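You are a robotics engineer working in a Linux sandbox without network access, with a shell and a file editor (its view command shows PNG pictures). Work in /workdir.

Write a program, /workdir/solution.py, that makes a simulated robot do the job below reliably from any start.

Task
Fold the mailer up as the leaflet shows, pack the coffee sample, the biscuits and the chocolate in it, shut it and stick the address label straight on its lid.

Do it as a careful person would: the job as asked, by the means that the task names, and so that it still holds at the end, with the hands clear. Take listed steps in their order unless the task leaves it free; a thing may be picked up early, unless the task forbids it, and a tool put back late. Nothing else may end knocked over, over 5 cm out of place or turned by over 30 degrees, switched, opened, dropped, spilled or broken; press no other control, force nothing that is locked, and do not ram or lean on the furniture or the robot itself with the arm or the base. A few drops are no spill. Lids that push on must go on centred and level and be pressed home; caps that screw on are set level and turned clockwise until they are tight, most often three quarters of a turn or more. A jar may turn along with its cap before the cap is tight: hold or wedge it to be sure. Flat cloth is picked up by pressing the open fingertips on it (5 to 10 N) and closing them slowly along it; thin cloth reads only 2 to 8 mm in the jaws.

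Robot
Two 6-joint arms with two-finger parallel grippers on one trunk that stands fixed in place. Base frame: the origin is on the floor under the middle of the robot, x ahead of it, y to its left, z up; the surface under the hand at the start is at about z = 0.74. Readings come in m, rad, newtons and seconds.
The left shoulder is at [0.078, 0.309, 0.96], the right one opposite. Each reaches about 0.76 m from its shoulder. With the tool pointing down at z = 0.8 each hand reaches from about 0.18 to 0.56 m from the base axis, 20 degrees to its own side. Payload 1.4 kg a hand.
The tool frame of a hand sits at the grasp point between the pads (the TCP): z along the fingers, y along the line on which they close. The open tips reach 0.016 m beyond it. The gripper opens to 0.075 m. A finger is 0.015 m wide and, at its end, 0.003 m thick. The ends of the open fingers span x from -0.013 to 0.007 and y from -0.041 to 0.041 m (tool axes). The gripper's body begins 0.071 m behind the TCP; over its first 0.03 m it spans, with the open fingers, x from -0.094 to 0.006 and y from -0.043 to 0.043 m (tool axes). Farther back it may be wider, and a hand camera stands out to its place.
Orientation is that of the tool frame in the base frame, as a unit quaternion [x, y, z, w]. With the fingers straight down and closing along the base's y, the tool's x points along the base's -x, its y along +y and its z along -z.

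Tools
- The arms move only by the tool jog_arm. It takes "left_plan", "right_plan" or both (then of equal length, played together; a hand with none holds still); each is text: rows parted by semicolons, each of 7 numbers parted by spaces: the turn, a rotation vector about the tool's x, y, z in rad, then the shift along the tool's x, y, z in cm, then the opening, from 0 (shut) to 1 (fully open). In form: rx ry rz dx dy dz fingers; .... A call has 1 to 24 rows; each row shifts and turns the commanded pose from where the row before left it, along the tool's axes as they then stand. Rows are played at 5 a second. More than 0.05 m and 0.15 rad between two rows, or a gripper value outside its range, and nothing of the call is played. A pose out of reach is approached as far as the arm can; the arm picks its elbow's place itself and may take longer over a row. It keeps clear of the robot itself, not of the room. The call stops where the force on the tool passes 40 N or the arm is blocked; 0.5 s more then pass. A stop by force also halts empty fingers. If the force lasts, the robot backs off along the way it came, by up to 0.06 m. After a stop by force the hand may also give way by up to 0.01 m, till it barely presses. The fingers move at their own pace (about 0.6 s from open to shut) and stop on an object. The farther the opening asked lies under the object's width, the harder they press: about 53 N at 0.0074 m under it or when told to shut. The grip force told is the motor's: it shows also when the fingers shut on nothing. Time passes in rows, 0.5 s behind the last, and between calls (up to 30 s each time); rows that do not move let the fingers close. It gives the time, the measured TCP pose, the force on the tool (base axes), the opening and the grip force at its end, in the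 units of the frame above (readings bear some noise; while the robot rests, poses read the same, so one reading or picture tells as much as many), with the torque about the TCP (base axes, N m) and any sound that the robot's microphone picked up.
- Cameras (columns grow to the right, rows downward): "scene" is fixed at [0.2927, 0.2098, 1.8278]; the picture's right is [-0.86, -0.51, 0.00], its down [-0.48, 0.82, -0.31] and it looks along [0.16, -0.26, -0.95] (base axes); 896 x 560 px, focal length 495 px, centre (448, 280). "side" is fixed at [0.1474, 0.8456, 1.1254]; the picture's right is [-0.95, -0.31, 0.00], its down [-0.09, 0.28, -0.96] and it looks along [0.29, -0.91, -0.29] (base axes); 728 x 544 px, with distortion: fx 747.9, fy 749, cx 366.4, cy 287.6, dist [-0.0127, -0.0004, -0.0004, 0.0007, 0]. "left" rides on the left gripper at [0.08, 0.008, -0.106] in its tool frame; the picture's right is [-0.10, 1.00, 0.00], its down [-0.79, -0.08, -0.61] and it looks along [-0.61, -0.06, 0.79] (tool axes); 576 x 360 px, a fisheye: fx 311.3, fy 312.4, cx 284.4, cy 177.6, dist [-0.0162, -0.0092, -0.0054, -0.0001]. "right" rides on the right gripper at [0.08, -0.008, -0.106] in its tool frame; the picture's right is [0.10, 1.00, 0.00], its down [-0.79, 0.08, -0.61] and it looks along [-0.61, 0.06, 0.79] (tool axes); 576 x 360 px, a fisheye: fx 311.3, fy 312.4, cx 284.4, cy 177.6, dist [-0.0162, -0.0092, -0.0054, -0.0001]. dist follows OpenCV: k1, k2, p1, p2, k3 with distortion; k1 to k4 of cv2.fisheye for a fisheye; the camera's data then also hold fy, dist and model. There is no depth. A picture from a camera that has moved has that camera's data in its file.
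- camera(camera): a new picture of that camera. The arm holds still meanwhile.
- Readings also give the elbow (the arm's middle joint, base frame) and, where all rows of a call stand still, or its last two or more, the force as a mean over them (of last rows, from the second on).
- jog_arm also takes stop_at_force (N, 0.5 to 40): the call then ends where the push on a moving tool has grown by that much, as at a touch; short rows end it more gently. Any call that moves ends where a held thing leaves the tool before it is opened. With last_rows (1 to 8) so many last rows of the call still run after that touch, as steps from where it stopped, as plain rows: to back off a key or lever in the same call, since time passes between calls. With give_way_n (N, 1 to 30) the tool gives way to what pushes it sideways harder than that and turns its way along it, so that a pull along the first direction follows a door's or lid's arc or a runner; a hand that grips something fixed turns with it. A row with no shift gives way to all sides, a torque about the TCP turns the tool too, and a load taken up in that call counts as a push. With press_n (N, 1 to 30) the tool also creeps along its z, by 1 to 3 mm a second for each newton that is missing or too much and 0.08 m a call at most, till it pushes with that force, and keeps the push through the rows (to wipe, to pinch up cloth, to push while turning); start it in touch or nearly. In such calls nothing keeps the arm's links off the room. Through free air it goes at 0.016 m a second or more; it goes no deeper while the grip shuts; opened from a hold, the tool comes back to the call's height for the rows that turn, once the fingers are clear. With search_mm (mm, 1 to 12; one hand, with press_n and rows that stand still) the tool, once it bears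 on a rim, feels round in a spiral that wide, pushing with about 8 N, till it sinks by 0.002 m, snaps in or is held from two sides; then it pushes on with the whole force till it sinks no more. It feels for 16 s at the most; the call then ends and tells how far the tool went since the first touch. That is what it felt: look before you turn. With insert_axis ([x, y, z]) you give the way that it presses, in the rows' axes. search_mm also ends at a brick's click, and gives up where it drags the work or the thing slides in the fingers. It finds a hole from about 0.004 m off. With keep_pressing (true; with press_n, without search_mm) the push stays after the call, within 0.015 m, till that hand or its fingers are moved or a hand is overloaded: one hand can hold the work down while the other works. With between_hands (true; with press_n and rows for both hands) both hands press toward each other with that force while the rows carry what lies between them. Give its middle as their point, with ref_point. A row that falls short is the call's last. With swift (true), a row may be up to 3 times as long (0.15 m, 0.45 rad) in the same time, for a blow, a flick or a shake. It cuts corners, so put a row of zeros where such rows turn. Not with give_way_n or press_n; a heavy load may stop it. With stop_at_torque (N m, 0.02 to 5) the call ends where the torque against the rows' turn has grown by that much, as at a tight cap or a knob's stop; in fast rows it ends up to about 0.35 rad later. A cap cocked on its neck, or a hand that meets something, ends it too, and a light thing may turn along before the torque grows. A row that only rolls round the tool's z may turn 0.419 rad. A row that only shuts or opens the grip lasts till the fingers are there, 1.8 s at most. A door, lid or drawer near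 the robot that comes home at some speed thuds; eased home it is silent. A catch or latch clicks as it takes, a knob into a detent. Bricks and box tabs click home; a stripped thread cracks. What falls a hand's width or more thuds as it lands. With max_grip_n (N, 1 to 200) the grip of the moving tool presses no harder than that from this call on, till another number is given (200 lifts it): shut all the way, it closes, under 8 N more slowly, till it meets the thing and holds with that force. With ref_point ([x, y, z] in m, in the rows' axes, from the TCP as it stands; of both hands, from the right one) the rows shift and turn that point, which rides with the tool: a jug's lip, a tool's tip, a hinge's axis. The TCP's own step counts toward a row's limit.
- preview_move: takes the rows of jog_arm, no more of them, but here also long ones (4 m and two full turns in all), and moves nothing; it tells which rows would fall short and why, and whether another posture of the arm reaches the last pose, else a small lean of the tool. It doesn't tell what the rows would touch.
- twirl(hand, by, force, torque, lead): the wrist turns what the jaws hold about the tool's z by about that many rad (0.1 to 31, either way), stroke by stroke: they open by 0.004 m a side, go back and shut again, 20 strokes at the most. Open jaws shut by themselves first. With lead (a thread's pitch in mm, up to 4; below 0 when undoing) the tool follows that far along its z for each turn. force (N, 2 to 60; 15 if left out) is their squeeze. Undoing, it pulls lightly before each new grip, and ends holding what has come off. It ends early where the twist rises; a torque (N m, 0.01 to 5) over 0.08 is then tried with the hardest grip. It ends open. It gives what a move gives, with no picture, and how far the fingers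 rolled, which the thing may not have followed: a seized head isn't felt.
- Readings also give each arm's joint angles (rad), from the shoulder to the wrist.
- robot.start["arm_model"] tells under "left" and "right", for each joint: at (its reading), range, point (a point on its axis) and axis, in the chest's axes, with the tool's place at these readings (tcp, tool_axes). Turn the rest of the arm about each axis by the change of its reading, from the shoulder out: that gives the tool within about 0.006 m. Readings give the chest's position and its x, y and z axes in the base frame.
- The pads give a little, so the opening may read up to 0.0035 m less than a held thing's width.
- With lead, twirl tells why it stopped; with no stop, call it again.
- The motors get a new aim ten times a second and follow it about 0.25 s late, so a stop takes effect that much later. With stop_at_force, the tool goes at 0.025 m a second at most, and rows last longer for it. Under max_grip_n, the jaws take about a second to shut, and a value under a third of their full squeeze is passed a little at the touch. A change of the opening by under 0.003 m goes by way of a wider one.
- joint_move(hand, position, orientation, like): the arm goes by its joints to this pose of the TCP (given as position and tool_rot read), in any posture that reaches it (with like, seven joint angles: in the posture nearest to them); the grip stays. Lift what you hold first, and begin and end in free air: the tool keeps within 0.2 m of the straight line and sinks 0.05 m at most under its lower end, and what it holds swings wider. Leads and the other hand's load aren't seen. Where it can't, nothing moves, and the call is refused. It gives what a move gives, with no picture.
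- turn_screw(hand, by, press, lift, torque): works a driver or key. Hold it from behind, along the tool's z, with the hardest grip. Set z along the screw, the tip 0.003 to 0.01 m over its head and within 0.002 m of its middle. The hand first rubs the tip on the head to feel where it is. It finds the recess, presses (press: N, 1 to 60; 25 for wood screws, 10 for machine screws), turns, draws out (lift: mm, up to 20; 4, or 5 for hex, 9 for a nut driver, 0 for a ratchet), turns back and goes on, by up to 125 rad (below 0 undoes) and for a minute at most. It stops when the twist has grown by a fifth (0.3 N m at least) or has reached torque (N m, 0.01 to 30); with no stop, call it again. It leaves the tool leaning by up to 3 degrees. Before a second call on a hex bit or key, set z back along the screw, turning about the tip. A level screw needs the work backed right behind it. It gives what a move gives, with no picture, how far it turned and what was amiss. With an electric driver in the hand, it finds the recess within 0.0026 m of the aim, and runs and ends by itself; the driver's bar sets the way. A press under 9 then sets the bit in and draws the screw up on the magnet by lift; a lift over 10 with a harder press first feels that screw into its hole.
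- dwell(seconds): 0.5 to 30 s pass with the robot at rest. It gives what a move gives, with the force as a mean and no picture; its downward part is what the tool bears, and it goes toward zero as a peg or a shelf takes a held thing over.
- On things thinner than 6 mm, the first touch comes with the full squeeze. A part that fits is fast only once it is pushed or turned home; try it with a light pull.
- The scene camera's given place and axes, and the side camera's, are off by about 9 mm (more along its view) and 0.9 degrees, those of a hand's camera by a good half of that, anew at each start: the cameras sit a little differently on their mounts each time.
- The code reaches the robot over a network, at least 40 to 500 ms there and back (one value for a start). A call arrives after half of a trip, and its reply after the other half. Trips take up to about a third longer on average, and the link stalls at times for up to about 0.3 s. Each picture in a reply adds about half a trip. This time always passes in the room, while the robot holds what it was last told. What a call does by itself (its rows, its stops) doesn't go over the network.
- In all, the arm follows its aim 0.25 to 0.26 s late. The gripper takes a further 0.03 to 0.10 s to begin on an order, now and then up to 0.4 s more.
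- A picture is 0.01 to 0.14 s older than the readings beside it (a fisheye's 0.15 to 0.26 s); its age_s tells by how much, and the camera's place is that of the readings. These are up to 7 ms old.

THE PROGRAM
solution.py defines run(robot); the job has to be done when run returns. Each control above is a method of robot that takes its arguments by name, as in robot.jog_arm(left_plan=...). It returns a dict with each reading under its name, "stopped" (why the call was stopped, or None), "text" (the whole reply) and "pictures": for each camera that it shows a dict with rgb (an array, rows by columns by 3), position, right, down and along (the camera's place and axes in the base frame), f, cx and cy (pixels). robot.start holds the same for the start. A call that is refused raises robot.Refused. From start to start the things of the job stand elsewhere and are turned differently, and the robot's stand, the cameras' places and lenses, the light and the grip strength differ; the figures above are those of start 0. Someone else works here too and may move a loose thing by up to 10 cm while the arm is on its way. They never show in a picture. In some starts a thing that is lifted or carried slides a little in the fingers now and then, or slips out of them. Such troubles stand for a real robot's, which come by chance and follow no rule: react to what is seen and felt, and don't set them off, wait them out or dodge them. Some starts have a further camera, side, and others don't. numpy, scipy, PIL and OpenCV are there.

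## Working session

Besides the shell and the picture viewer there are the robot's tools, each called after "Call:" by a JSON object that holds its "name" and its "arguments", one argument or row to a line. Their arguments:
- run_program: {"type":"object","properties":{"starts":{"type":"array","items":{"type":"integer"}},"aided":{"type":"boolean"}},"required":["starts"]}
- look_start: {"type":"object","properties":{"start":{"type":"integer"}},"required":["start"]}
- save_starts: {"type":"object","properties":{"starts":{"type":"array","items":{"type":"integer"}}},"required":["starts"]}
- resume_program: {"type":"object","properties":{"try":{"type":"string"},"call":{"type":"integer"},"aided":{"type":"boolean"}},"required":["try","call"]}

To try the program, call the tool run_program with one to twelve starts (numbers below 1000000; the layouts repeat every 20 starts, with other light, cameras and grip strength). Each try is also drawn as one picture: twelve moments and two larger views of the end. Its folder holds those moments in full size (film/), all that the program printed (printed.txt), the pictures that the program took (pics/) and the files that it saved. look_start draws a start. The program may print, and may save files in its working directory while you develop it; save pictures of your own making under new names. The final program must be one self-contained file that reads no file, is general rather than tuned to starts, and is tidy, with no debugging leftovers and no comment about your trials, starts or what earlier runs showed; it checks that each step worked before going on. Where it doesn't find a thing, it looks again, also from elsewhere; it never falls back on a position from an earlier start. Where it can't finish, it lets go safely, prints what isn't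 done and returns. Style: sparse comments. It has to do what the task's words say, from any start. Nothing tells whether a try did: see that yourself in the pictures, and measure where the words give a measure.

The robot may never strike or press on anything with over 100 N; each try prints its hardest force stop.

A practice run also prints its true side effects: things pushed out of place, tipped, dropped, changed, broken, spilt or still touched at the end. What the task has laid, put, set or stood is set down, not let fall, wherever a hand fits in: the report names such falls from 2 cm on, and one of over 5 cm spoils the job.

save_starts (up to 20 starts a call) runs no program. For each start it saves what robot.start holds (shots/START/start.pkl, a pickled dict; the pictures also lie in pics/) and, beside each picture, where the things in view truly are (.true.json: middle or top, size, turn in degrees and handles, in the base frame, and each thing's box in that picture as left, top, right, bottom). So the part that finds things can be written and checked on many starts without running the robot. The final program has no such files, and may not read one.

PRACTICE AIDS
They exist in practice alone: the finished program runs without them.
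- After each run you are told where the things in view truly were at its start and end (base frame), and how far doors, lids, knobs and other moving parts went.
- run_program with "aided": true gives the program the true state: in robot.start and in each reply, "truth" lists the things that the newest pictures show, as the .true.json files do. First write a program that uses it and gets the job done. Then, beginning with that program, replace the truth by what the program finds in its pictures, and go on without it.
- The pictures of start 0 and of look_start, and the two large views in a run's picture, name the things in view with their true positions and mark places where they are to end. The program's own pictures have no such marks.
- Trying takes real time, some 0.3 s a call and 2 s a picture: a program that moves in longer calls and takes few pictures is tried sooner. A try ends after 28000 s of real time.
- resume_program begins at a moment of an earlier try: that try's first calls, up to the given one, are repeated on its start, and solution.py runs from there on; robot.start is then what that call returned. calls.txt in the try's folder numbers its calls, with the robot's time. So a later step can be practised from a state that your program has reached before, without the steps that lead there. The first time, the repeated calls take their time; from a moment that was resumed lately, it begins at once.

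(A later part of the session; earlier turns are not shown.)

```bash
cd /workdir; cat src/core.py src/model.py src/job.py
```

```text
import copy
import itertools
import re
from dataclasses import dataclass, replace

import numpy as np
import cv2
from scipy.spatial.distance import cdist
from scipy.spatial.transform import Rotation as Rot

HANDS = ("left", "right")
UP = np.array([0.0, 0.0, 1.0])
DOWN = np.diag([-1.0, 1.0, -1.0])


def vec(*a):
    return np.array(a, float)


def unit(v):
    return np.asarray(v, float) / np.linalg.norm(v)


def dot(a, b):
    return (a * b).sum(-1)


def rot(axis, deg):
    return Rot.from_rotvec(unit(axis) * np.radians(deg)).as_matrix()


def rz(deg):
    return rot(UP, deg)


def pose(p, R=np.eye(3)):
    T = np.zeros((*np.broadcast_shapes(np.shape(p)[:-1], R.shape[:-2]), 4, 4))
    T[..., :3, :3], T[..., :3, 3], T[..., 3, 3] = R, p, 1
    return T


def inv(T):
    return pose(-T[:3, :3].T @ T[:3, 3], T[:3, :3].T)


def apply(T, p):
    return np.asarray(p, float) @ T[:3, :3].T + T[:3, 3]


def rotvec(R):
    return Rot.from_matrix(R).as_rotvec()


def twist(x):
    return pose(x[:3], Rot.from_rotvec(x[3:6]).as_matrix())


def blend(A, B, s):
    w = rotvec(A[:3, :3].T @ B[:3, :3])
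    return pose(A[:3, 3] + s * (B[:3, 3] - A[:3, 3]), A[:3, :3] @ Rot.from_rotvec(s * w).as_matrix())


def gap(A, B):
    return np.linalg.norm(A[:3, 3] - B[:3, 3]), np.linalg.norm(rotvec(A[:3, :3].T @ B[:3, :3]))


def distance(A, B):
    """How far apart two frames put things near them."""
    return np.dot(gap(A, B), (1, 0.12))


def wrap(deg, period=360.0):
    return (deg + period / 2) % period - period / 2


class Chain:
    """Kinematics of one arm; the dummy third joint is left out."""

    def __init__(self, model, chest):
        keep = [0, 1, 3, 4, 5, 6]
        self.q0 = np.array(model["at"])[keep]
        self.lo, self.hi = np.array(model["range"])[keep].T
        self.point = np.array(model["point"])[keep] + chest
        self.axis = np.array([unit(model["axis"][k]) for k in keep])
        self.T0 = pose(np.array(model["tcp"]) + chest, Rot.from_matrix(np.array(model["tool_axes"]).T).as_matrix())

    def frames(self, q):
        Rs = Rot.from_rotvec(self.axis * (q - self.q0)[:, None]).as_matrix()
        T, points, axes = np.eye(4), [], []
        for R, p, a in zip(Rs, self.point, self.axis):
            points.append(T[:3, :3] @ p + T[:3, 3])
            axes.append(T[:3, :3] @ a)
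            T = T @ pose(p - R @ p, R)
        return T @ self.T0, np.array(points), np.array(axes)

    def fk(self, q):
        q = np.asarray(q)
        T = self.T0
        for k in range(5, -1, -1):
            R = Rot.from_rotvec(np.outer(q[..., k] - self.q0[k], self.axis[k])).as_matrix()
            T = pose(self.point[k] - R @ self.point[k], R) @ T
        return T.reshape(*q.shape[:-1], 4, 4)

    def solve(self, goal):
        """For tool poses: joint angles (elbow up), their margin to the limits, and points along the arm."""
        R = goal[..., :3, :3]
        x, z = R[..., 0], R[..., 2]
        root = vec(*self.point[0, :2], self.point[1, 2])
        w = goal[..., :3, 3] - R @ vec(0.044, 0, 0.1665) - root
        yaw = np.arctan2(w[..., 1], w[..., 0])
        out = np.stack([np.cos(yaw), np.sin(yaw), 0 * yaw], -1)
        across = np.cross(UP, out)
        pitch = np.arctan2(-z[..., 2], dot(z, out))
        link = out * np.cos(pitch)[..., None] - UP * np.sin(pitch)[..., None]
        fore_end = w - 0.074 * link
        r, h = dot(fore_end, out) - 0.02, fore_end[..., 2]
        upper, fore, span = 0.264, 0.2522, np.hypot(r, h)
        bend = np.arccos(np.clip((span ** 2 - upper ** 2 - fore ** 2) / (2 * upper * fore), -1, 1))
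        q2 = np.arctan2(r, h) - np.arctan2(fore * np.sin(bend), upper + fore * np.cos(bend))
        q3 = bend + 0.24
        front = np.cross(across, link)
        roll = np.arctan2(dot(np.cross(front, x), z), dot(front, x))
        side = self.axis[0, 2]
        swing = np.pi / 2 - side * np.arcsin(np.clip(dot(z, across), -1, 1))
        q = np.stack([side * yaw, q2, q3, pitch + np.pi / 2 - q2 - q3, swing, side * roll], -1)
        margin = np.minimum(np.minimum(q - self.lo, self.hi - q).min(-1), (upper + fore - 0.008 - span) * 10)
        elbow = out * (0.02 + upper * np.sin(q2))[..., None] + UP * (upper * np.cos(q2))[..., None]
        limb = [elbow + s * (fore_end - elbow) for s in np.linspace(0, 1, 6)]
        limb += [w, w - 0.06 * front, fore_end - 0.045 * front + 0.02 * link, 0.7 * elbow, 0.4 * elbow]
        return q, margin, root + np.stack(limb, -2)

    def ik(self, goal):
        return self.solve(goal)[:2]


class Camera:
    def __init__(self, pic):
        self.rgb = pic.get("rgb")
        R = np.array([pic["right"], pic["down"], pic["along"]], float).T
        self.T = pose(pic["position"], Rot.from_matrix(R).as_matrix())
        self.f = vec(pic["f"], pic.get("fy", pic["f"]))
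        self.c = vec(pic["cx"], pic["cy"])
        self.model = pic.get("model")
        self.dist = np.array(pic.get("dist", np.zeros(5)), float)

    def pixels(self, local):
        x = local[..., :2]
        if self.model == "fisheye":
            r = np.linalg.norm(x, axis=-1) + 1e-12
            t = np.arctan2(r, local[..., 2])
            k, t2 = self.dist, np.minimum(t * t, 2.0)
            x = x * (t * (1 + t2 * (k[0] + t2 * (k[1] + t2 * (k[2] + t2 * k[3])))) / r)[..., None]
        else:
            x = x / np.maximum(local[..., 2:], 1e-6)
            r2 = np.minimum((x * x).sum(-1, keepdims=True), 2.0)
            x = x * (1 + r2 * (self.dist[0] + r2 * self.dist[1]))
        return x * self.f + self.c

    def project(self, points, T=None):
        return self.pixels(apply(inv(self.T if T is None else T), points))

    def rays(self, px):
        x = (np.asarray(px, float) - self.c) / self.f
        r = np.linalg.norm(x, axis=-1, keepdims=True) + 1e-12
        t, k = r.copy(), self.dist
        for _ in range(8):
            t2 = t * t
            t = r / (1 + t2 * (k[0] + t2 * (k[1] + (t2 * (k[2] + t2 * k[3]) if self.model == "fisheye" else 0))))
        if self.model != "fisheye":
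            t = np.arctan(t)
        return np.concatenate([x / r * np.sin(t), np.cos(t)], -1)


# The mailer's frame: origin in the middle of its floor panel, x toward the lid, y to the left.
TABLE = 0.74
HALF = 0.0015
SIDES = {"left": 1, "right": -1}
LABEL, FEEDER, BOARD = (0.085, 0.06, 0.0), (0.118, 0.12, 0.075), (0.29, 0.16, 0.008)
LEAFLET = (0.297, 0.42, 0.004)
LEANING = pose(0 * UP, rot((0, -1, 0), 62)) @ pose((LEAFLET[0] / 2, 0, 0))
PACKS = {"coffee sample": (0.1, 0.056, 0.017), "biscuits": (0.09, 0.052, 0.016), "chocolate": (0.085, 0.045, 0.016)}
ROLLED = (89.6, 80.5, 99.0)


def side_parts(side):
    return [f"{side} {part}" for part in ("outer", "top", "inner")]


def opposite(side):
    return HANDS[side == "left"]


def mirrored(half):
    return half + [(u, -v) for u, v in half[::-1]]


def build_panels():
    """name: (parent, point on the crease, direction away from the crease, outline), in mm on the flat blank."""
    P = {"floor": (None, (59, 0), (-1, 0), mirrored([(-59, 93.2), (59, 93.2)]))}
    P["front"] = ("floor", (-59, 0), (-1, 0), mirrored([(-129, 90), (-59, 90)]))
    P["back"] = ("floor", (59, 0), (1, 0), mirrored([(59, 90), (130.2, 90)]))
    P["lid"] = ("back", (130.2, 0), (1, 0), mirrored([(130.2, 81.5), (243.5, 81.5)]))
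    P["tuck"] = ("lid", (243.5, 0), (1, 0), mirrored([(243.5, 77), (288, 77), (297, 74.5), (303.5, 68), (306, 59)]))
    for side, s in SIDES.items():
        def add(name, parent, v, outline):
            P[f"{side} {name}"] = (parent, (0, s * v), (0, s), [(a, s * b) for a, b in outline])
        ear = [(62.5, 90), (127, 90), (127, 119), (111, 144), (62.5, 144)]
        add("front ear", "front", 90, [(-a, b) for a, b in ear])
        add("back ear", "back", 90, ear)
        add("outer", "floor", 93.2, [(-59, 93.2), (59, 93.2), (59, 164.3), (-59, 164.3)])
        add("top", f"{side} outer", 164.3, [(-55.5, 164.3), (55.5, 164.3), (55.5, 171.3), (-55.5, 171.3)])
        add("inner", f"{side} top", 171.3, [(-55.5, 171.3), (55.5, 171.3), (52, 239), (-52, 239)])
        add("wing", "lid", 81.5, [(132, 81.5), (238, 81.5), (215, 143), (183, 143), (166, 132), (151, 118), (139, 101)])
    panels = {}
    for name, (parent, at, away, outline) in P.items():
        pts = np.array(outline, float) / 1000
        if cv2.contourArea(pts.astype(np.float32), True) < 0:
            pts = pts[::-1]
        panels[name] = (parent, vec(*at, 0) / 1000, np.cross(vec(*away, 0), UP), pts)
    return panels


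PANELS = build_panels()
NAMES = list(PANELS)
PARTS = ["back", "lid", "front", *SIDES, "tuck", *(name for name in NAMES if "ear" in name or "wing" in name)]


def fold(angles):
    """Pose of each panel in the mailer's frame for the given crease angles in degrees."""
    out = {}
    for name, (parent, at, axis, _) in PANELS.items():
        T = out[parent] if parent else np.eye(4)
        if angles.get(name):
            R = cv2.Rodrigues(axis * np.radians(angles[name]))[0]
            T = T @ pose(at - R @ at, R)
        out[name] = T
    return np.array(list(out.values()))


def outline_samples(spacing=0.004):
    index, points, normals = [], [], []
    for k, (_, _, _, pts) in enumerate(PANELS.values()):
        for a, b in zip(pts, np.roll(pts, -1, 0)):
            n = max(1, int(np.linalg.norm(b - a) / spacing))
            for s in (np.arange(n) + 0.5) / n:
                p = a + s * (b - a)
                notch = p[0] < -0.12 and abs(p[1]) < 0.014
                tab = abs(p[1]) > 0.235 and 0.016 < abs(p[0]) < 0.046
                if not (notch or tab):
                    index.append(k), points.append((*p, 0)), normals.append(unit((b[1] - a[1], a[0] - b[0], 0)))
    return np.array(index), np.array(points), np.array(normals)


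RIM_PANEL, RIM, RIM_OUT = outline_samples()


def cast(placed, origin, rays):
    """Distance to, and index of, the first panel that each ray meets (-1 for none)."""
    depth, first = np.full(len(rays), np.inf), np.full(len(rays), -1)
    for k, (T, (_, _, _, pts)) in enumerate(zip(placed, PANELS.values())):
        o, d = apply(inv(T), origin), rays @ T[:3, :3]
        edge = np.roll(pts, -1, 0) - pts
        out = np.c_[edge[:, 1], -edge[:, 0]]
        for z in (-HALF, 0, HALF):
            t = (z - o[2]) / np.where(np.abs(d[:, 2]) < 1e-9, 1e-9, d[:, 2])
            hit = (t > 0) & (t < depth) & ((o[:2] + t[:, None] * d[:, :2]) @ out.T <= (pts * out).sum(1)).all(1)
            depth[hit], first[hit] = t[hit], k
    return depth, first


def rim_points(placed, panel=RIM_PANEL, local=RIM):
    return np.einsum("nij,nj->ni", placed[panel, :3, :3], local) + placed[panel, :3, 3]


def pad(turn, width, side):
    """The end of the inner pad of that finger which stands toward the given direction."""
    return vec(0.001, np.sign(turn[:, 1] @ side) * width / 2, 0.016)


class Bench:
    """What is known of the table, and the ways of bringing a hand to work on it."""

    def __init__(self, rig, frame):
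        self.rig, self.frame, self.angles = rig, frame, dict.fromkeys(NAMES, 0.0)
        self.things, self.packs, self.stowed, self.locked = {}, {}, [], set()
        self.label, self.pinched, self.labelled = None, None, False
        self.views, self.lack = [], 0.0

    def observe(self, *parts, hands=HANDS):
        """Looks where the mailer is and how the given parts stand. Returns how far it has moved."""
        if self.rig.robot is None:
            return 0.0
        self.views = [self.rig.look()] + [self.rig.look(self.rig.arms[hand]) for hand in hands]
        frame, angles, agree, seen = self.track(self.angles, parts, 0)
        if agree < max(60, 0.6 * seen):
            self.views = [self.rig.look(eye) for eye in (None, *self.rig.arms.values())]
            tipped = (0, self.angles["back"]) if 10 < self.angles["back"] < 55 else (0,)
            guesses = [angles] + [{**self.angles, "floor": a} for a in tipped]
            frame, angles, agree, seen = max((self.track(guess, PARTS, 12) for guess in guesses), key=lambda t: t[2] - 0.4 * t[3])
            if agree < max(60, 0.45 * seen):
                raise Failed("the mailer is not seen clearly")
        moved, self.frame, self.angles = distance(frame, self.frame), frame, angles
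        return moved

    def track(self, angles, parts, habit):
        return track(self.views, self.frame, angles, parts, habit)

    def survey(self, views):
        """Notes the packs, the label and what else stands on the table."""
        for view in views:
            if "board" not in self.things or not view.hand:
                board = find_solid(view, view.evidence("board"), BOARD, TABLE + BOARD[2] / 2, (0.5, 0), (0.25, 0.55), range(0, 180, 4))
                if board is not None:
                    self.things["board"] = cuboid("board", board, BOARD, 0.006)
            for name in PACKS:
                if name not in self.stowed and (name not in self.packs or not view.hand):
                    self.see_pack(view, name)
            if self.pinched is None and (self.label is None or not view.hand):
                self.see_label(view)
            if not view.hand:
                leaflet = find_leaflet(view)
                if leaflet is not None:
                    self.things["leaflet"] = cuboid("leaflet", leaflet @ LEANING, LEAFLET, 0.015)
                for k, outline in enumerate(find_clutter(view)):
                    self.things[k] = block("clutter", pose((0, 0, TABLE + 0.03)), outline, 0.03, 0.005)

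    def see_pack(self, view, name, **where):
        frame = find_pack(view, name, TABLE + BOARD[2], **where)
        if frame is not None:
            on_board = "board" in self.things and block_gaps([self.things["board"]], frame[:3, 3] * (1, 1, 0) + TABLE * UP)[0] < 0.005
            bottom = self.bed_height(name) if self.inside(frame) else TABLE + on_board * BOARD[2]
            if abs(bottom - TABLE - BOARD[2]) > 0.002:
                frame = find_pack(view, name, bottom, frame[:2, 3], (0.05, 0.05))
        if frame is not None:
            self.packs[name] = frame
        return frame is not None

    def see_label(self, view, **where):
        frame = find_label(view, **where)
        if frame is not None:
            self.label = frame
            self.things["feeder"] = cuboid("feeder", frame @ pose((0.041, 0, -FEEDER[2] / 2)), FEEDER, 0.012)
        return frame is not None

    def inside(self, frame):
        return self.angles["left inner"] > 80 and (np.abs(apply(inv(self.frame), frame[:3, 3])[:2]) < (0.059, 0.085)).all()

    def bed_height(self, name):
        return TABLE + 2 * HALF + sum(PACKS[other][2] for other in self.stowed if other != name)

    def blocks(self, angles={}, without=(), margin=0.005, frame=None):
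        card = card_blocks(self.frame if frame is None else frame, {**self.angles, **angles}, margin)
        packs = [cuboid(name, T, PACKS[name], margin) for name, T in self.packs.items()]
        return [TABLE_BLOCK, *(b for b in [*self.things.values(), *card, *packs] if b[0] not in without)]

    def touch(self, at, turn, tip=TIP, width=0.0, give=(0, 0, 0), push=(0, 0, 0), speed=None, angles={}, without=(), frame=None):
        """A touch given in the mailer's frame."""
        T = self.frame if frame is None else frame
        return Touch(apply(T, at), T[:3, :3] @ turn, self.blocks(angles, without, frame=frame), vec(*tip), width, give, T[:3, :3] @ push, speed, angles)

    def touch_at(self, frame, at, turn, **options):
        """A touch given in another frame than the mailer's."""
        T = inv(self.frame) @ frame
        return self.touch(apply(T, at), T[:3, :3] @ turn, **options)

    def on(self, name, point, angles={}):
        """Where a point of the flat blank (mm) lies once the creases are bent."""
        return apply(fold({**self.angles, **angles})[NAMES.index(name)], vec(*point) / 1000)

    def clearance(self, arm, steps=None):
        other = self.rig.other(arm)
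        return Clearance(arm, other, ([Step(other.goal)] if other.holding else []) if steps is None else steps)

    def plan(self, arm, choices, others=None, supple=15.0, limit=0.007):
        """The steps of the first choice of touches that has room, else of the one that lacks least."""
        best, clearance = None, self.clearance(arm, others)
        for k, touches in enumerate(choices):
            steps, (lack, what) = fit_path(clearance, touches, supple)
            if best is None or lack < best[0]:
                best, self.planned = (lack, what, steps, k), touches
            if lack < 0.002:
                break
        note("  plan", sys._getframe(1).f_code.co_name, sys._getframe(2).f_code.co_name, arm.name, "lack %.1f" % (best[0] * 1e3), best[1], "choice", best[3]) if VERBOSE or self.rig.robot and best[0] > 0.002 else None
        if best[0] > limit:
            raise Failed(f"the {arm.name} hand has no room ({best[1]})")
        self.lack = max(self.lack, best[0])
        return best[2]

    def choose(self, task, options):
        """The first option with which a rehearsal of the task finds room, else the one with which it lacks least."""
        best, failure = None, Failed("there is no room on the table")
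        for k, option in enumerate(options):
            twin = copy.deepcopy(self, {id(self.rig.robot): None, id(self.views): []})
            twin.lack = 0.0
            try:
                task(twin, *option)
            except Failed as e:
                failure = e
                note("   option", k, show(option), e) if VERBOSE else None
                continue
            if best is None or twin.lack + 0.0002 * k < best[0]:
                best = twin.lack + 0.0002 * k, option, k
            if best[0] < 0.002 + 0.0004 * k:
                break
        if best is None:
            raise failure
        note(" chose", task.__name__, best[2], show(best[1]), "lack %.1f" % (best[0] * 1e3)) if self.rig.robot or VERBOSE else None
        return best[1]

    def perform(self, task, options):
        return task(self, *self.choose(task, options))

    def until(self, done, act, what, parts=(), tries=3, keep=None):
        """Repeats an act until a look at the given parts shows its result; starts afresh after a mishap."""
        why = "it did not take"
        for k in range(tries):
            if done():
                return
            try:
                act()
                self.observe(*parts)
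            except Failed as e:
                if self.rig.robot is None:
                    raise
                why = e
                note("MISHAP", what, e)
                self.clear(keep if self.angles["back"] > 75 and k % 3 < 2 else None)
                self.observe(*parts)
        if not done():
            raise Failed(f"{what} ({why})")

    def go(self, arm, step, settle=True, ahead=()):
        """Takes a hand to a step by a free way, and the other hand out of the way of that and the steps ahead."""
        step, other = step if isinstance(step, Step) else Step(step), self.rig.other(arm)
        self.let_go(arm)
        width = arm.grip * OPEN if step.width is None else step.width
        if not other.holding and gap(other.goal, parked(other))[0] > 0.02 and ahead is not None:
            reads = other.aim[None]
            if self.clearance(other, [step, *ahead]).lack(reads, other.error(other.q)[None], other.width, [TABLE_BLOCK])[0][-2] > -0.01:
                self.park(other)
        way = [step.pose]
        if self.rig.robot:
            way = find_way(self.clearance(arm, [Step(other.goal)]), step.pose, width, self.blocks(margin=0.012))
            if way is None:
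                raise Failed(f"the {arm.name} hand has no free way")
            self.rig.move({arm: [Step(T, width=width) for T in way]}, speed=0.22, spin=32, settle=settle)
        else:
            self.rig.play({arm: [arm.row(arm.as_read(step.pose), arm.lead, width / OPEN)]})

    def park(self, arm):
        if gap(arm.goal, parked(arm))[0] > 0.02:
            self.go(arm, parked(arm), settle=False, ahead=None)

    def approach(self, arm, choices, look=None, **options):
        """Plans and goes to the first step; anew, if the work is then seen to lie elsewhere. Returns the other steps."""
        look, moved = look or (lambda: self.observe(hands=[arm.name])), 1.0
        for _ in range(5):
            steps = self.plan(arm, choices(), **options)
            self.go(arm, steps[0], ahead=steps[1:])
            if moved < 0.008 or self.rig.other(arm).holding:
                return steps[1:]
            moved = look()
            if moved < 0.001:
                return steps[1:]
        raise Failed("the work does not lie still")

    def work(self, arm, choices, spots, force=20):
        """Like approach, with the other hand pressing the mailer down at one of the spots (u, v, opening)."""
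        other, moved = self.rig.other(arm), 1.0
        for _ in range(5):
            steps = self.plan(arm, choices(), [])
            swept = list({b[1].tobytes(): b for t in self.planned for b in self.blocks(t.angles) + self.blocks()}.values())
            if other.holding and any(np.linalg.norm(apply(inv(self.frame), other.tip)[:2] - s[:2]) < 0.012 for s in spots):
                T = other.holding.pose
                stay = Touch(apply(T, TIP), T[:3, :3], swept, TIP, other.holding.width, (0, 0, 0))
                if fit_path(self.clearance(other, steps), [stay])[1][0] < 0.004:
                    self.go(arm, steps[0])
                    return steps[1:]

            def touches(u, v, width, web):
                path = [self.touch((u, v, z), tool(web, 10), TIP, width, (0, 40, 80)) for z in (0.03, 0.005)]
                return [path[0], replace(path[1], blocks=swept)]

            outward = self.outward(other)
            above, down = self.plan(other, [touches(*spot, outward + turn) for spot in spots for turn in (0, 10)], steps, 0.1)
            self.let_go(other)
            self.go(arm, steps[0])
            self.go(other, above, ahead=None)
            if moved < 0.008 or (moved := self.observe()) < 0.001:
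                self.press(other, down, TABLE + 2 * HALF, force)
                return steps[1:]
        raise Failed("the mailer does not lie still")

    def outward(self, arm):
        """The heading, in the mailer's frame, in which an arm reaches for it."""
        return heading(self.frame[:3, :3].T @ (self.frame[:3, 3] - arm.chain.point[0]))

    def press(self, arm, step, height, force):
        ends = apply(step.pose, [(x, 0, 0.016) for x in (-0.0055, 0.0065)])
        T = pose((height - ends[:, 2].min()) * UP) @ step.pose
        self.rig.move({arm: [Step(pose(0.004 * UP) @ T, speed=0.05), Step(T, -3 * UP, speed=0.007), Step(T, -force * UP)]})
        arm.holding = step

    def pinch(self, arm, steps, least=0.001, most=0.005):
        """Goes on to a grip on the card; the hand will later leave the way it came."""
        arm.holding = Step(arm.goal, width=steps[0].width)
        self.rig.move({arm: steps[0]}, speed=0.08)
        self.rig.settle(arm, within=0.0015)
        arm.leaving = inv(arm.goal) @ arm.holding.pose
        self.rig.grip(arm, least, most)

    def let_go(self, *arms):
        for arm in (arm for arm in arms if arm.holding):
            self.rig.move({arm: arm.goal})
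            if arm.leaving is not None:
                self.rig.set_width(arm, min(arm.holding.width, 0.035), max_grip_n=200)
            away = pose(0.025 * UP) @ arm.goal if arm.leaving is None else arm.goal @ arm.leaving
            arm.holding = arm.leaving = None
            self.rig.move({arm: away}, speed=0.09)

    def clear(self, keep=None):
        """Lets go, and takes the hands out of the way, but for one that is to keep its grip."""
        for arm in sorted(self.rig.arms.values(), key=lambda a: a.holding is not None):
            squeezing = arm.width > arm.grip * OPEN + 0.001
            if not (arm is keep and arm.holding and squeezing):
                if squeezing and not arm.holding:
                    self.rig.set_width(arm, min(arm.width + 0.02, OPEN), max_grip_n=200)
                self.let_go(arm)
                self.park(arm)
```

```bash
cd /workdir; cat src/fold.py
```

```text
class Folding(Bench):
    def places(self, x, y, yaw, count=30):
        """Frames near a preferred one to which the mailer slides without touching anything; its own counts as nearer."""
        rim = rim_points(fold(self.angles))[::2]
        things = [BEAM_BLOCK, *self.things.values(), *(cuboid(n, T, PACKS[n], 0) for n, T in self.packs.items() if n not in self.stowed)]

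        def room(T):
            return block_gaps(things, apply(T, rim)).min()

        frames = [on_table(x + 0.02 * i, y + 0.025 * j, yaw + 9 * k) for i in range(-3, 5) for j in range(-6, 7) for k in range(-3, 4)]
        frames = sorted(frames + [self.frame], key=lambda T: distance(T, on_table(x, y, yaw)) - 0.03 * (T is self.frame))
        need = min(0.008, room(self.frame) - 0.002)
        free = (T for T in frames if T is self.frame or room(T) > 0.012 and all(room(blend(self.frame, T, s / 8)) > need for s in range(1, 8)))
        return itertools.islice(free, count)

    def rolled(self, side):
        return self.angles[f"{side} inner"] > 85

    def take_side(self, hand, side, place=None, **to):
        """Grips a side's finished wall, or else its back ear; then slides the mailer to a place, or turns the ear to new angles."""
        arm, name, point = self.rig.arms[hand], f"{side} back ear", (90, SIDES[side] * 119, 0)
        end = {**self.angles, **to}
        sweep = end["back"] - end["floor"] - self.angles["back"] + self.angles["floor"]

        def touches(lean):
            turn, at = tool(0, lean), self.on(name, point)
            above = at - 0.04 * turn[:, 2]
            if self.rolled(side):
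                at = vec(0.0012 * lean - 0.032, SIDES[side] * 0.0897, 0.042)
                above = at + 0.048 * UP
            path = [self.touch(p, turn, width=0.04) for p in (above, at)]
            if not to:
                return path + [self.touch(at, turn, frame=blend(self.frame, place, s), without=(name, *side_parts(side))) for s in (0.33, 0.67, 1)]
            for share in np.linspace(0, 1, 7)[1:]:
                angles = {k: self.angles[k] + share * (to[k] - self.angles[k]) for k in to}
                path.append(self.touch(self.on(name, point, angles), tool(0, lean + share * sweep), push=-7 * UP, angles=angles, without=(name,)))
            return path

        leans = np.clip(10, 3 - sweep, 52 - sweep) + vec(0, 4, -5, 8) if to else (52, 46, 40, 25) if self.rolled(side) else (10, 20, 0, 30, 40)
        steps = self.approach(arm, lambda: map(touches, leans))
        self.pinch(arm, steps, *((0.006, 0.013) if self.rolled(side) else (0.001, 0.005)))
        self.take_over(arm)
        self.rig.move({arm: steps[1:]}, speed=0.06, spin=20, settle=not to)
        self.frame = self.frame if to else place
        self.angles.update(to)

    def take_over(self, arm, force=7):
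        if self.rig.other(arm).holding:
            self.rig.move({arm: Step(arm.goal, -force * UP)})
            self.park(self.rig.other(arm))

    def handles(self, *rest):
        sides = [side for side in HANDS if self.rolled(side)] or [side for side in HANDS if self.angles[f"{side} back ear"] > 75]
        return [(hand, side, *rest) for hand, side in sorted(itertools.product(HANDS, sides), key=lambda h: h[0] != h[1])]

    def bring(self, place):
        def slide():
            self.let_go(*self.rig.arms.values())
            self.perform(Folding.take_side, self.handles(place))
            self.let_go(*self.rig.arms.values())

        self.until(lambda: distance(self.frame, place) < 0.012, slide, "the mailer could not be moved", ["back"] if self.angles["back"] > 10 else [])

    def fold_back_ear(self, hand, side):
        arm, name, s = self.rig.arms[hand], f"{side} back ear", SIDES[side]
        hinge, out, spots = vec(0.09, s * 0.09, 0), vec(0, s, 0), [(0.092, -s * v, 0.05) for v in (0.04, 0.02, 0.06)]
        self.turn_up([name], lambda: self.lift_edge(arm, name, hinge, out, 0.054, spots, 3.0),
                     lambda: self.fold_over(arm, name, hinge, out, 0.04, 0.054, spots, force=3.7))

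    def turn_up(self, parts, lift, lay_over):
        name = parts[0]

        def act():
            if self.angles[name] < 12:
                lift()
                self.observe(*parts)
            if self.angles[name] >= 12:
                self.level()
                lay_over()

        self.until(lambda: self.angles[name] > 80, act, f"the {name} flap does not stand", parts, tries=5)

    def level(self):
        """Sets the mailer on its floor again if the lid's weight has tipped it back."""
        if self.angles["floor"] > 8:
            self.perform(lambda job, hand, side: job.take_side(hand, side, floor=0), self.handles())
            self.let_go(*self.rig.arms.values())
            self.observe("floor", "back")

    def fold_back(self, place):
        self.bring(place)
        for side in HANDS:
            self.fold_back_ear(side, side)
        self.clear()
        self.until(lambda: self.angles["back"] > 36, lambda: self.perform(Folding.swing_back_wall, zip(HANDS)), "the back wall does not stand", ["back", "lid"])

    def swing_back_wall(self, hand):
        """Turns the back wall up by its ears, hand over hand, and lets it come back as far as it wants to."""
        arm = self.rig.arms[hand]
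        if self.angles["back"] < 33:
            self.take_side(opposite(hand), opposite(hand), back=50)
            self.observe("back", hands=[hand])
        self.take_side(hand, hand, back=97, floor=0)
        hinge = self.frame @ pose((0.059, 0, 0))
        grasp = inv(hinge) @ arm.goal
        self.rig.wait(1)
        self.rig.move({arm: [Step(hinge @ pose(0 * UP, rot((0, 1, 0), a)) @ grasp, -4 * UP) for a in (13, 26, 39, 52)]}, speed=0.06, spin=25)
        self.angles["back"] = 45.0
        self.let_go(arm)

    def fold_front(self, place, hand):
        self.bring(place)
        arm, s, ears = self.rig.arms[hand], SIDES[hand], [f"{side} front ear" for side in (hand, opposite(hand))]
        spots = [(0.034, -s * v, 0.028) for v in (0.04, 0.05, 0.03)]

        def lay_over():
            self.fold_over(arm, "front", vec(-0.059, s * 0.05, 0), vec(-1, 0, 0), 0.053, 0.07, spots, 3.0, 18, 3.0, 35, (s * 90, -s * 15))
            self.angles.update(dict.fromkeys(ears, -42.0))

        self.turn_up(["front", "floor", *ears], lambda: self.raise_front(arm), lay_over)
        for name, side in zip(ears, (hand, opposite(hand))):
            self.until(lambda: self.angles[name] > 72, lambda: self.sweep_ear(side), f"the {name} is not folded in", [name, "front"])
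        self.clear()

    def edge_touch(self, arm, name, point, angles, aside, back=0.0, **options):
        """A pinch on the front wall or the tuck flap from its free edge, with the hand leant toward its own side."""
        turn = fold({**self.angles, **angles})[NAMES.index(name), :3, :3] @ rot((0, point[0], 0), 90) @ tool(-arm.side * 90, aside)
        return self.touch(self.on(name, point, angles) - back * turn[:, 2], turn, angles=angles, **options)

    def raise_front(self, arm):
        """The other hand tips the mailer back, so that this one can pinch the front wall and bend it up against the table."""
        other = self.rig.other(arm)
        if not other.holding or self.angles["floor"] < 20:
            self.let_go(other)
            self.take_side(other.name, other.name, floor=self.angles["back"] - 3)
            self.observe("floor", "back")

        def touches(aside, slope):
            def at(floor, front, back=0, **options):
                return self.edge_touch(arm, "front", (-111, arm.side * 45, 0), dict(floor=floor, front=front), aside, back, **options)

            floor = self.angles["floor"]
            path = [replace(at(floor, slope - floor, back, width=0.045), blocks=self.blocks()) for back in (0.04, 0)]
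            stages = [(share * floor, 60 + share * (slope - floor - 60), 3 - 3 * share) for share in (0.75, 0.5, 0.25, 0)]
            stages += [(0, 72, 5), (0, 84, 5), (0, 56, 2)]
            return path + [at(a, b, push=-force * UP, without=("front",)) for a, b, force in stages] + [at(0, 56, 0.04, width=0.035, without=("front",))]

        steps = self.approach(arm, lambda: (touches(aside, slope) for slope in (46, 52) for aside in (15, 30, 0)))
        self.pinch(arm, steps)
        self.take_over(arm, 0)
        self.rig.move({arm: steps[1:-1]}, speed=0.07, spin=20)
        self.angles.update(floor=0.0, front=42.0)
        self.let_go(arm)

    def webs(self, arm, out):
        """The two headings of the webs for closing along a direction, the easier first."""
        return sorted(heading(out) + vec(90, -90), key=lambda web: abs(wrap(web - self.outward(arm))))

    def lift_edge(self, arm, name, hinge, out, radius, spots, lift, to=55):
        """Raises a flat panel by pressing a corner of one pad against its free edge and following its arc."""
        axis, edge, force, width = np.cross(out, UP), hinge + radius * out, 4 + lift, 0.045

        def touches(web, tilt):
            turn = tool(web, 8, heading(-out)) @ rot((0, 1, 0), tilt)
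            turn = rz(4 * np.sign(tilt * turn[:, 0] @ axis)) @ turn
            how = dict(turn=turn, tip=pad(turn, width, out) - vec(0.0055 * np.sign(tilt), 0, 0), width=width)
            path = [self.touch(edge + 0.007 * out + z * UP, speed=0.04, **how) for z in (0.025, 0.005)]
            how.update(without=(name,))
            for off, down, inward, speed in ((6, 5, 0, 0.006), (6, 2, 0, 0.01), (-3, 2, 3, 0.006), (-3, 9, 3, 0.01),
                                             (-1, 5, force + 1, 0.003), (0, 0, force, 0.001)):
                path.append(self.touch(edge + off / 1000 * out, push=-down * UP - inward * out, speed=speed, **how))
            for a in np.linspace(0, to, 6)[1:]:
                R = rot(axis, a)
                push = R @ (min(a / 20, 1) * lift * UP - force * out)
                path.append(self.touch(hinge + radius * R @ out, push=push, speed=0.015, angles={name: a}, **how))
            return path + [self.touch(hinge + radius * R @ out + 0.02 * out, angles={name: 0.5 * to}, **how)]

        steps = self.work(arm, lambda: (touches(web, tilt) for tilt in (-4, -14, 6, -24, 16, -34) for web in self.webs(arm, out)), spots)
        self.rig.move({arm: steps}, speed=0.08)
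        self.angles[name] = 0.5 * to - 4

    def fold_over(self, arm, name, hinge, out, radius, edge, spots, force, press=6, seconds=0.5, lean=40, late=(0, 0)):
        """Gets under a raised panel, lays it right over and presses the crease; late is a roll and a lean aside on the way."""
        axis, start = np.cross(out, UP), self.angles[name]

        def touches(web):
            def turn(a):
                roll, aside = np.interp(a, (30, 110), (0, 1)) * vec(*late)
                return rot(-out, aside) @ tool(web + roll, np.interp(a, (35, 135), (lean, 12)), heading(-out))

            def along(a, push=0, shown=None):
                R = rot(axis, a)
                at = hinge + R @ (radius * out - 0.004 * UP)
                return self.touch(at, turn(a), push=R @ UP * push, angles={name: shown or a}, give=(15, 20, 30), without=(name,))

            path = [self.touch(hinge + r * out + z * UP, turn(0), give=(15, 20, 30), without=(name,) * (r < edge))
                    for r, z in ((edge + 0.012, 0.03), (edge + 0.008, 0.006), (radius + 0.006, 0.005))]
            path += [along(max(a, start), force) for a in (20, 45, 65, 85, 110)]
            path += [replace(along(a), push=self.frame[:3, :3] @ (-force * out - down * UP)) for a, down in ((130, 1), (150, 3), (165, 6), (172, press))]
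            return path + [along(a, 0, max(a, 95)) for a in (150, 120, 90, 70)]

        steps = self.work(arm, lambda: map(touches, self.webs(arm, out)), spots)
        self.rig.move({arm: steps[:-4]}, speed=0.07, spin=30)
        st(arm, self.frame, "over")
        self.rig.wait(seconds)
        self.rig.move({arm: steps[-4:]}, speed=0.1, spin=30)
        self.angles[name] = 95.0

    def sweep_ear(self, side, to=153):
        """Swings a front ear of the standing wall inward with the closed fingers."""
        arm, name, s = self.rig.arms[side], f"{side} front ear", SIDES[side]

        def along(a, off=6, height=14, force=0.0, shown=None):
            angles = {"front": min(self.angles["front"], 92), name: a}
            at, face = (self.on(name, (-59 - height, s * 132, z - off), angles) for z in (0, 1))
            turn = tool(s * np.interp(a, (0, 170), (45, 0)), np.interp(a, (0, 90, 170), (32, 18, 0)), -s * min(a, 90) * 0.7)
            return self.touch(at, turn, give=(15, 20, 50), push=force * unit(face - at), angles={**angles, name: shown or a})

        def touches():
            now = self.angles[name]
            path = [along(now, off=18, height=height) for height in (85, 14)]
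            path += [along(a, force=2) for a in np.linspace(now + 10, to, 9)]
            return [path + [along(a, shown=max(a, 88)) for a in (140, 110, 80)] + [along(80, off=12, height=85, shown=88)]]

        steps = self.work(arm, touches, [(u, -s * v, 0.06) for u in (0.01, 0.025) for v in (0.035, 0.045)], 18)
        self.rig.move({arm: steps[:-4]}, speed=0.07, spin=30)
        self.rig.wait(0.5)
        self.rig.move({arm: steps[-4:]}, speed=0.1, spin=30)
        self.angles[name] = 88.0

    def fold_side(self, place, side):
        """One hand holds the mailer by its far side while the other rolls this side's walls in over the ears."""
        far = opposite(side)
        other = self.rig.arms[far]

        def act():
            if not other.holding and self.rolled(far):
                self.take_side(far, far, place)
            elif not other.holding:
                self.level()
                self.bring(place)
                self.take_side(far, far, back=90)
            self.rig.move({other: Step(other.goal, -7 * UP)})
            self.observe("back", side)
            if self.roll_of(side)[0] < 35:
                self.raise_side(side)
                self.observe("back", side)
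            if self.roll_of(side)[0] >= 35:
                self.roll_side(side)

        self.until(lambda: side in self.locked and self.rolled(side), act, f"the {side} wall is not locked", [side], 6, other)
        self.clear()
        self.observe("back", "front", "lid")

    def roll_of(self, side):
        outer, top, inner = (self.angles[name] for name in side_parts(side))
        return outer, top + inner

    def side_touch(self, side, outer, roll, radius, off, aside, width, finger, force=0.0, give=(10, 12, 0), shift=(0, 0), free=False, lean=20, u=-5, part=2):
        """A pad's end (finger 1: the inner one) at a place on a side's inner wall, or on its outer one (part 0)."""
        s, parts = SIDES[side], side_parts(side)
        angles = dict(zip(parts, (outer, min(0.8 * roll, 90), roll - min(0.8 * roll, 90))))
        p, face = (self.on(parts[part], 1000 * PANELS[parts[part]][1] + (u, s * radius, z - off), angles) for z in (0, 1))
        swing, inward = rot((1, 0, 0), -s * aside), vec(0, -s, 0)
        turn = swing @ tool(0, lean)
        at = p - (shift[0] * swing @ UP + shift[1] * inward) / 1000
        return self.touch(at, turn, pad(turn, width, finger * inward), width, give, force * unit(face - p), angles=angles, without=() if free else parts)

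    def raise_side(self, side, tilt=12):
        """The other hand tilts the mailer so that a finger gets under this side's edge and can bend it up and over."""
        arm, s, flat = self.rig.arms[side], SIDES[side], self.frame
        other, (start, bent) = self.rig.other(arm), self.roll_of(side)
        pivot, grasp = vec(0, -s * 0.0932, -HALF), inv(flat) @ other.goal
        path, holds = [], []
        for outer, roll, shift, share in ((0, 0, (-12, 18), 1), (0, 0, (28, 16), 1), (0, 0, (28, 0), 1),
                                          (13, 10, (28, -2), 0.5), (31, 10, (28, -2), 0), (max(35, 50 - start), 10, (28, -2), 0)):
            self.frame = flat @ pose(pivot, rot((1, 0, 0), s * share * tilt)) @ pose(-pivot)
            path.append(self.side_touch(side, start + outer, bent + roll, 68, 0, 22 + share * tilt, 0.055, -1, roll / 10, shift=shift, free=shift[1] > 0))
            holds.append((self.frame, Step(self.frame @ grasp, other.push)))
        self.frame = flat
        for outer, roll, aside, force in ((68, 15, 15, 1.5), (80, 15, 10, 1.5), (91, 25, 10, 1.5), (91, 55, 18, 1.5), (91, 88, 22, 1.5),
                                          (88, 60, 18, 0), (70, 48, 14, 0), (50, 40, 12, 0)):
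            path.append(self.side_touch(side, outer, max(roll, bent), 40, 2, aside, 0.045, -1, force))
        path.append(self.side_touch(side, 48, 40, 95, 8, 12, 0.045, -1))
        steps = self.plan(arm, [path], [holds[0][1], holds[-1][1]])
        self.rig.move({other: holds[0][1]}, speed=0.05, spin=12, settle=True)
        try:
            self.frame = holds[0][0]
            self.go(arm, steps[0])
        finally:
            self.frame = flat
        self.rig.move({arm: steps[1:3]}, speed=0.05)
        self.rig.move({arm: steps[3:5], other: [hold for _, hold in holds[3:5]]}, speed=0.05, spin=12)
        self.rig.move({arm: steps[5:-4]}, speed=0.06)
        self.rig.move({arm: steps[-4:]}, speed=0.08)
        self.angles.update(zip(side_parts(side), (50, 44, 2)))

    def roll_side(self, side):
        """One finger rolls the inner wall over while the other backs the outer wall; the palm then seats the tabs."""
        rig, arm, (start, bent) = self.rig, self.rig.arms[side], self.roll_of(side)

        def touches(lean):
            how = dict(lean=lean, u=1.2 * lean - 29)
            if bent > 160:
                path = [self.side_touch(side, start, bent, radius, 14, 0, 0.04, 1, **how) for radius in (-15, 40)]
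            elif bent > 85:
                path = [self.side_touch(side, outer, bent, radius, off, 40, OPEN, -1, part=0, free=off > 5, **how)
                        for outer, radius, off in ((start, 90, 14), (start, 55, 14), (start, 55, 3), (start / 2 + 46, 55, 2), (92, 55, 2))]
            else:
                path = [self.side_touch(side, start, bent, radius, 25, 15, 0.07, 1, free=True, **how) for radius in (85, 42)]
                for outer, roll, off in ((start + 5, bent, 4.5), (75, bent + 5, 4.5), (91, 60, 3.5), (91, 80, 2), (91, 100, 2)):
                    path.append(self.side_touch(side, max(outer, start), max(roll, bent), 45, off, 15, 0.07, 1, 1.5, (6, 6, 0), **how))
            for roll, radius, width, aside in ((115, 47, 0.06, 10), (135, 50, 0.05, 5), (152, 50, 0.038, 0), (168, 48, 0.025, 0), (180, 46, 0.014, 0)):
                if roll > min(bent, 175) - 15:
                    how["lean"] = np.interp(roll, (100, 168), (lean, 40))
                    path.append(self.side_touch(side, 90, roll, radius, 2, aside, width, 1, 2, (0, 0, 0), **how))
            return path + [replace(path[-1], at=path[-1].at - 0.013 * UP, push=-16 * UP, blocks=[TABLE_BLOCK])]

        *steps, seated = self.approach(arm, lambda: map(touches, (36, 30)))
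        rig.heard, above = "", steps[-1].pose
        rig.move({arm: steps}, speed=0.05, spin=30)
        for squeeze, force in ((5, 12), (3, 16), (9, 20)):
            rig.set_width(arm, 0, max_grip_n=squeeze)
            rig.move({arm: [Step(seated.pose, -force / 2 * UP), Step(seated.pose, -force * UP)]}, speed=0.015)
            st(arm, self.frame, "seat " + str(rig.heard.count("click")))
            rig.move({arm: seated.pose})
            if rig.robot is None or rig.heard.count("click") >= 2:
                break
            rig.set_width(arm, 0.015, max_grip_n=200)
            rig.move({arm: above}, speed=0.04)
        locked = rig.robot is None or "click" in rig.heard
        rig.set_width(arm, 0.03 if locked else 0.07, max_grip_n=200)
        rig.move({arm: pose(0.06 * UP) @ above}, speed=0.1)
        self.angles.update(zip(side_parts(side), ROLLED if locked else (66, 45, 72)))
        if locked:
            self.locked.add(side)
            self.angles.update(front=86, back=85)
```

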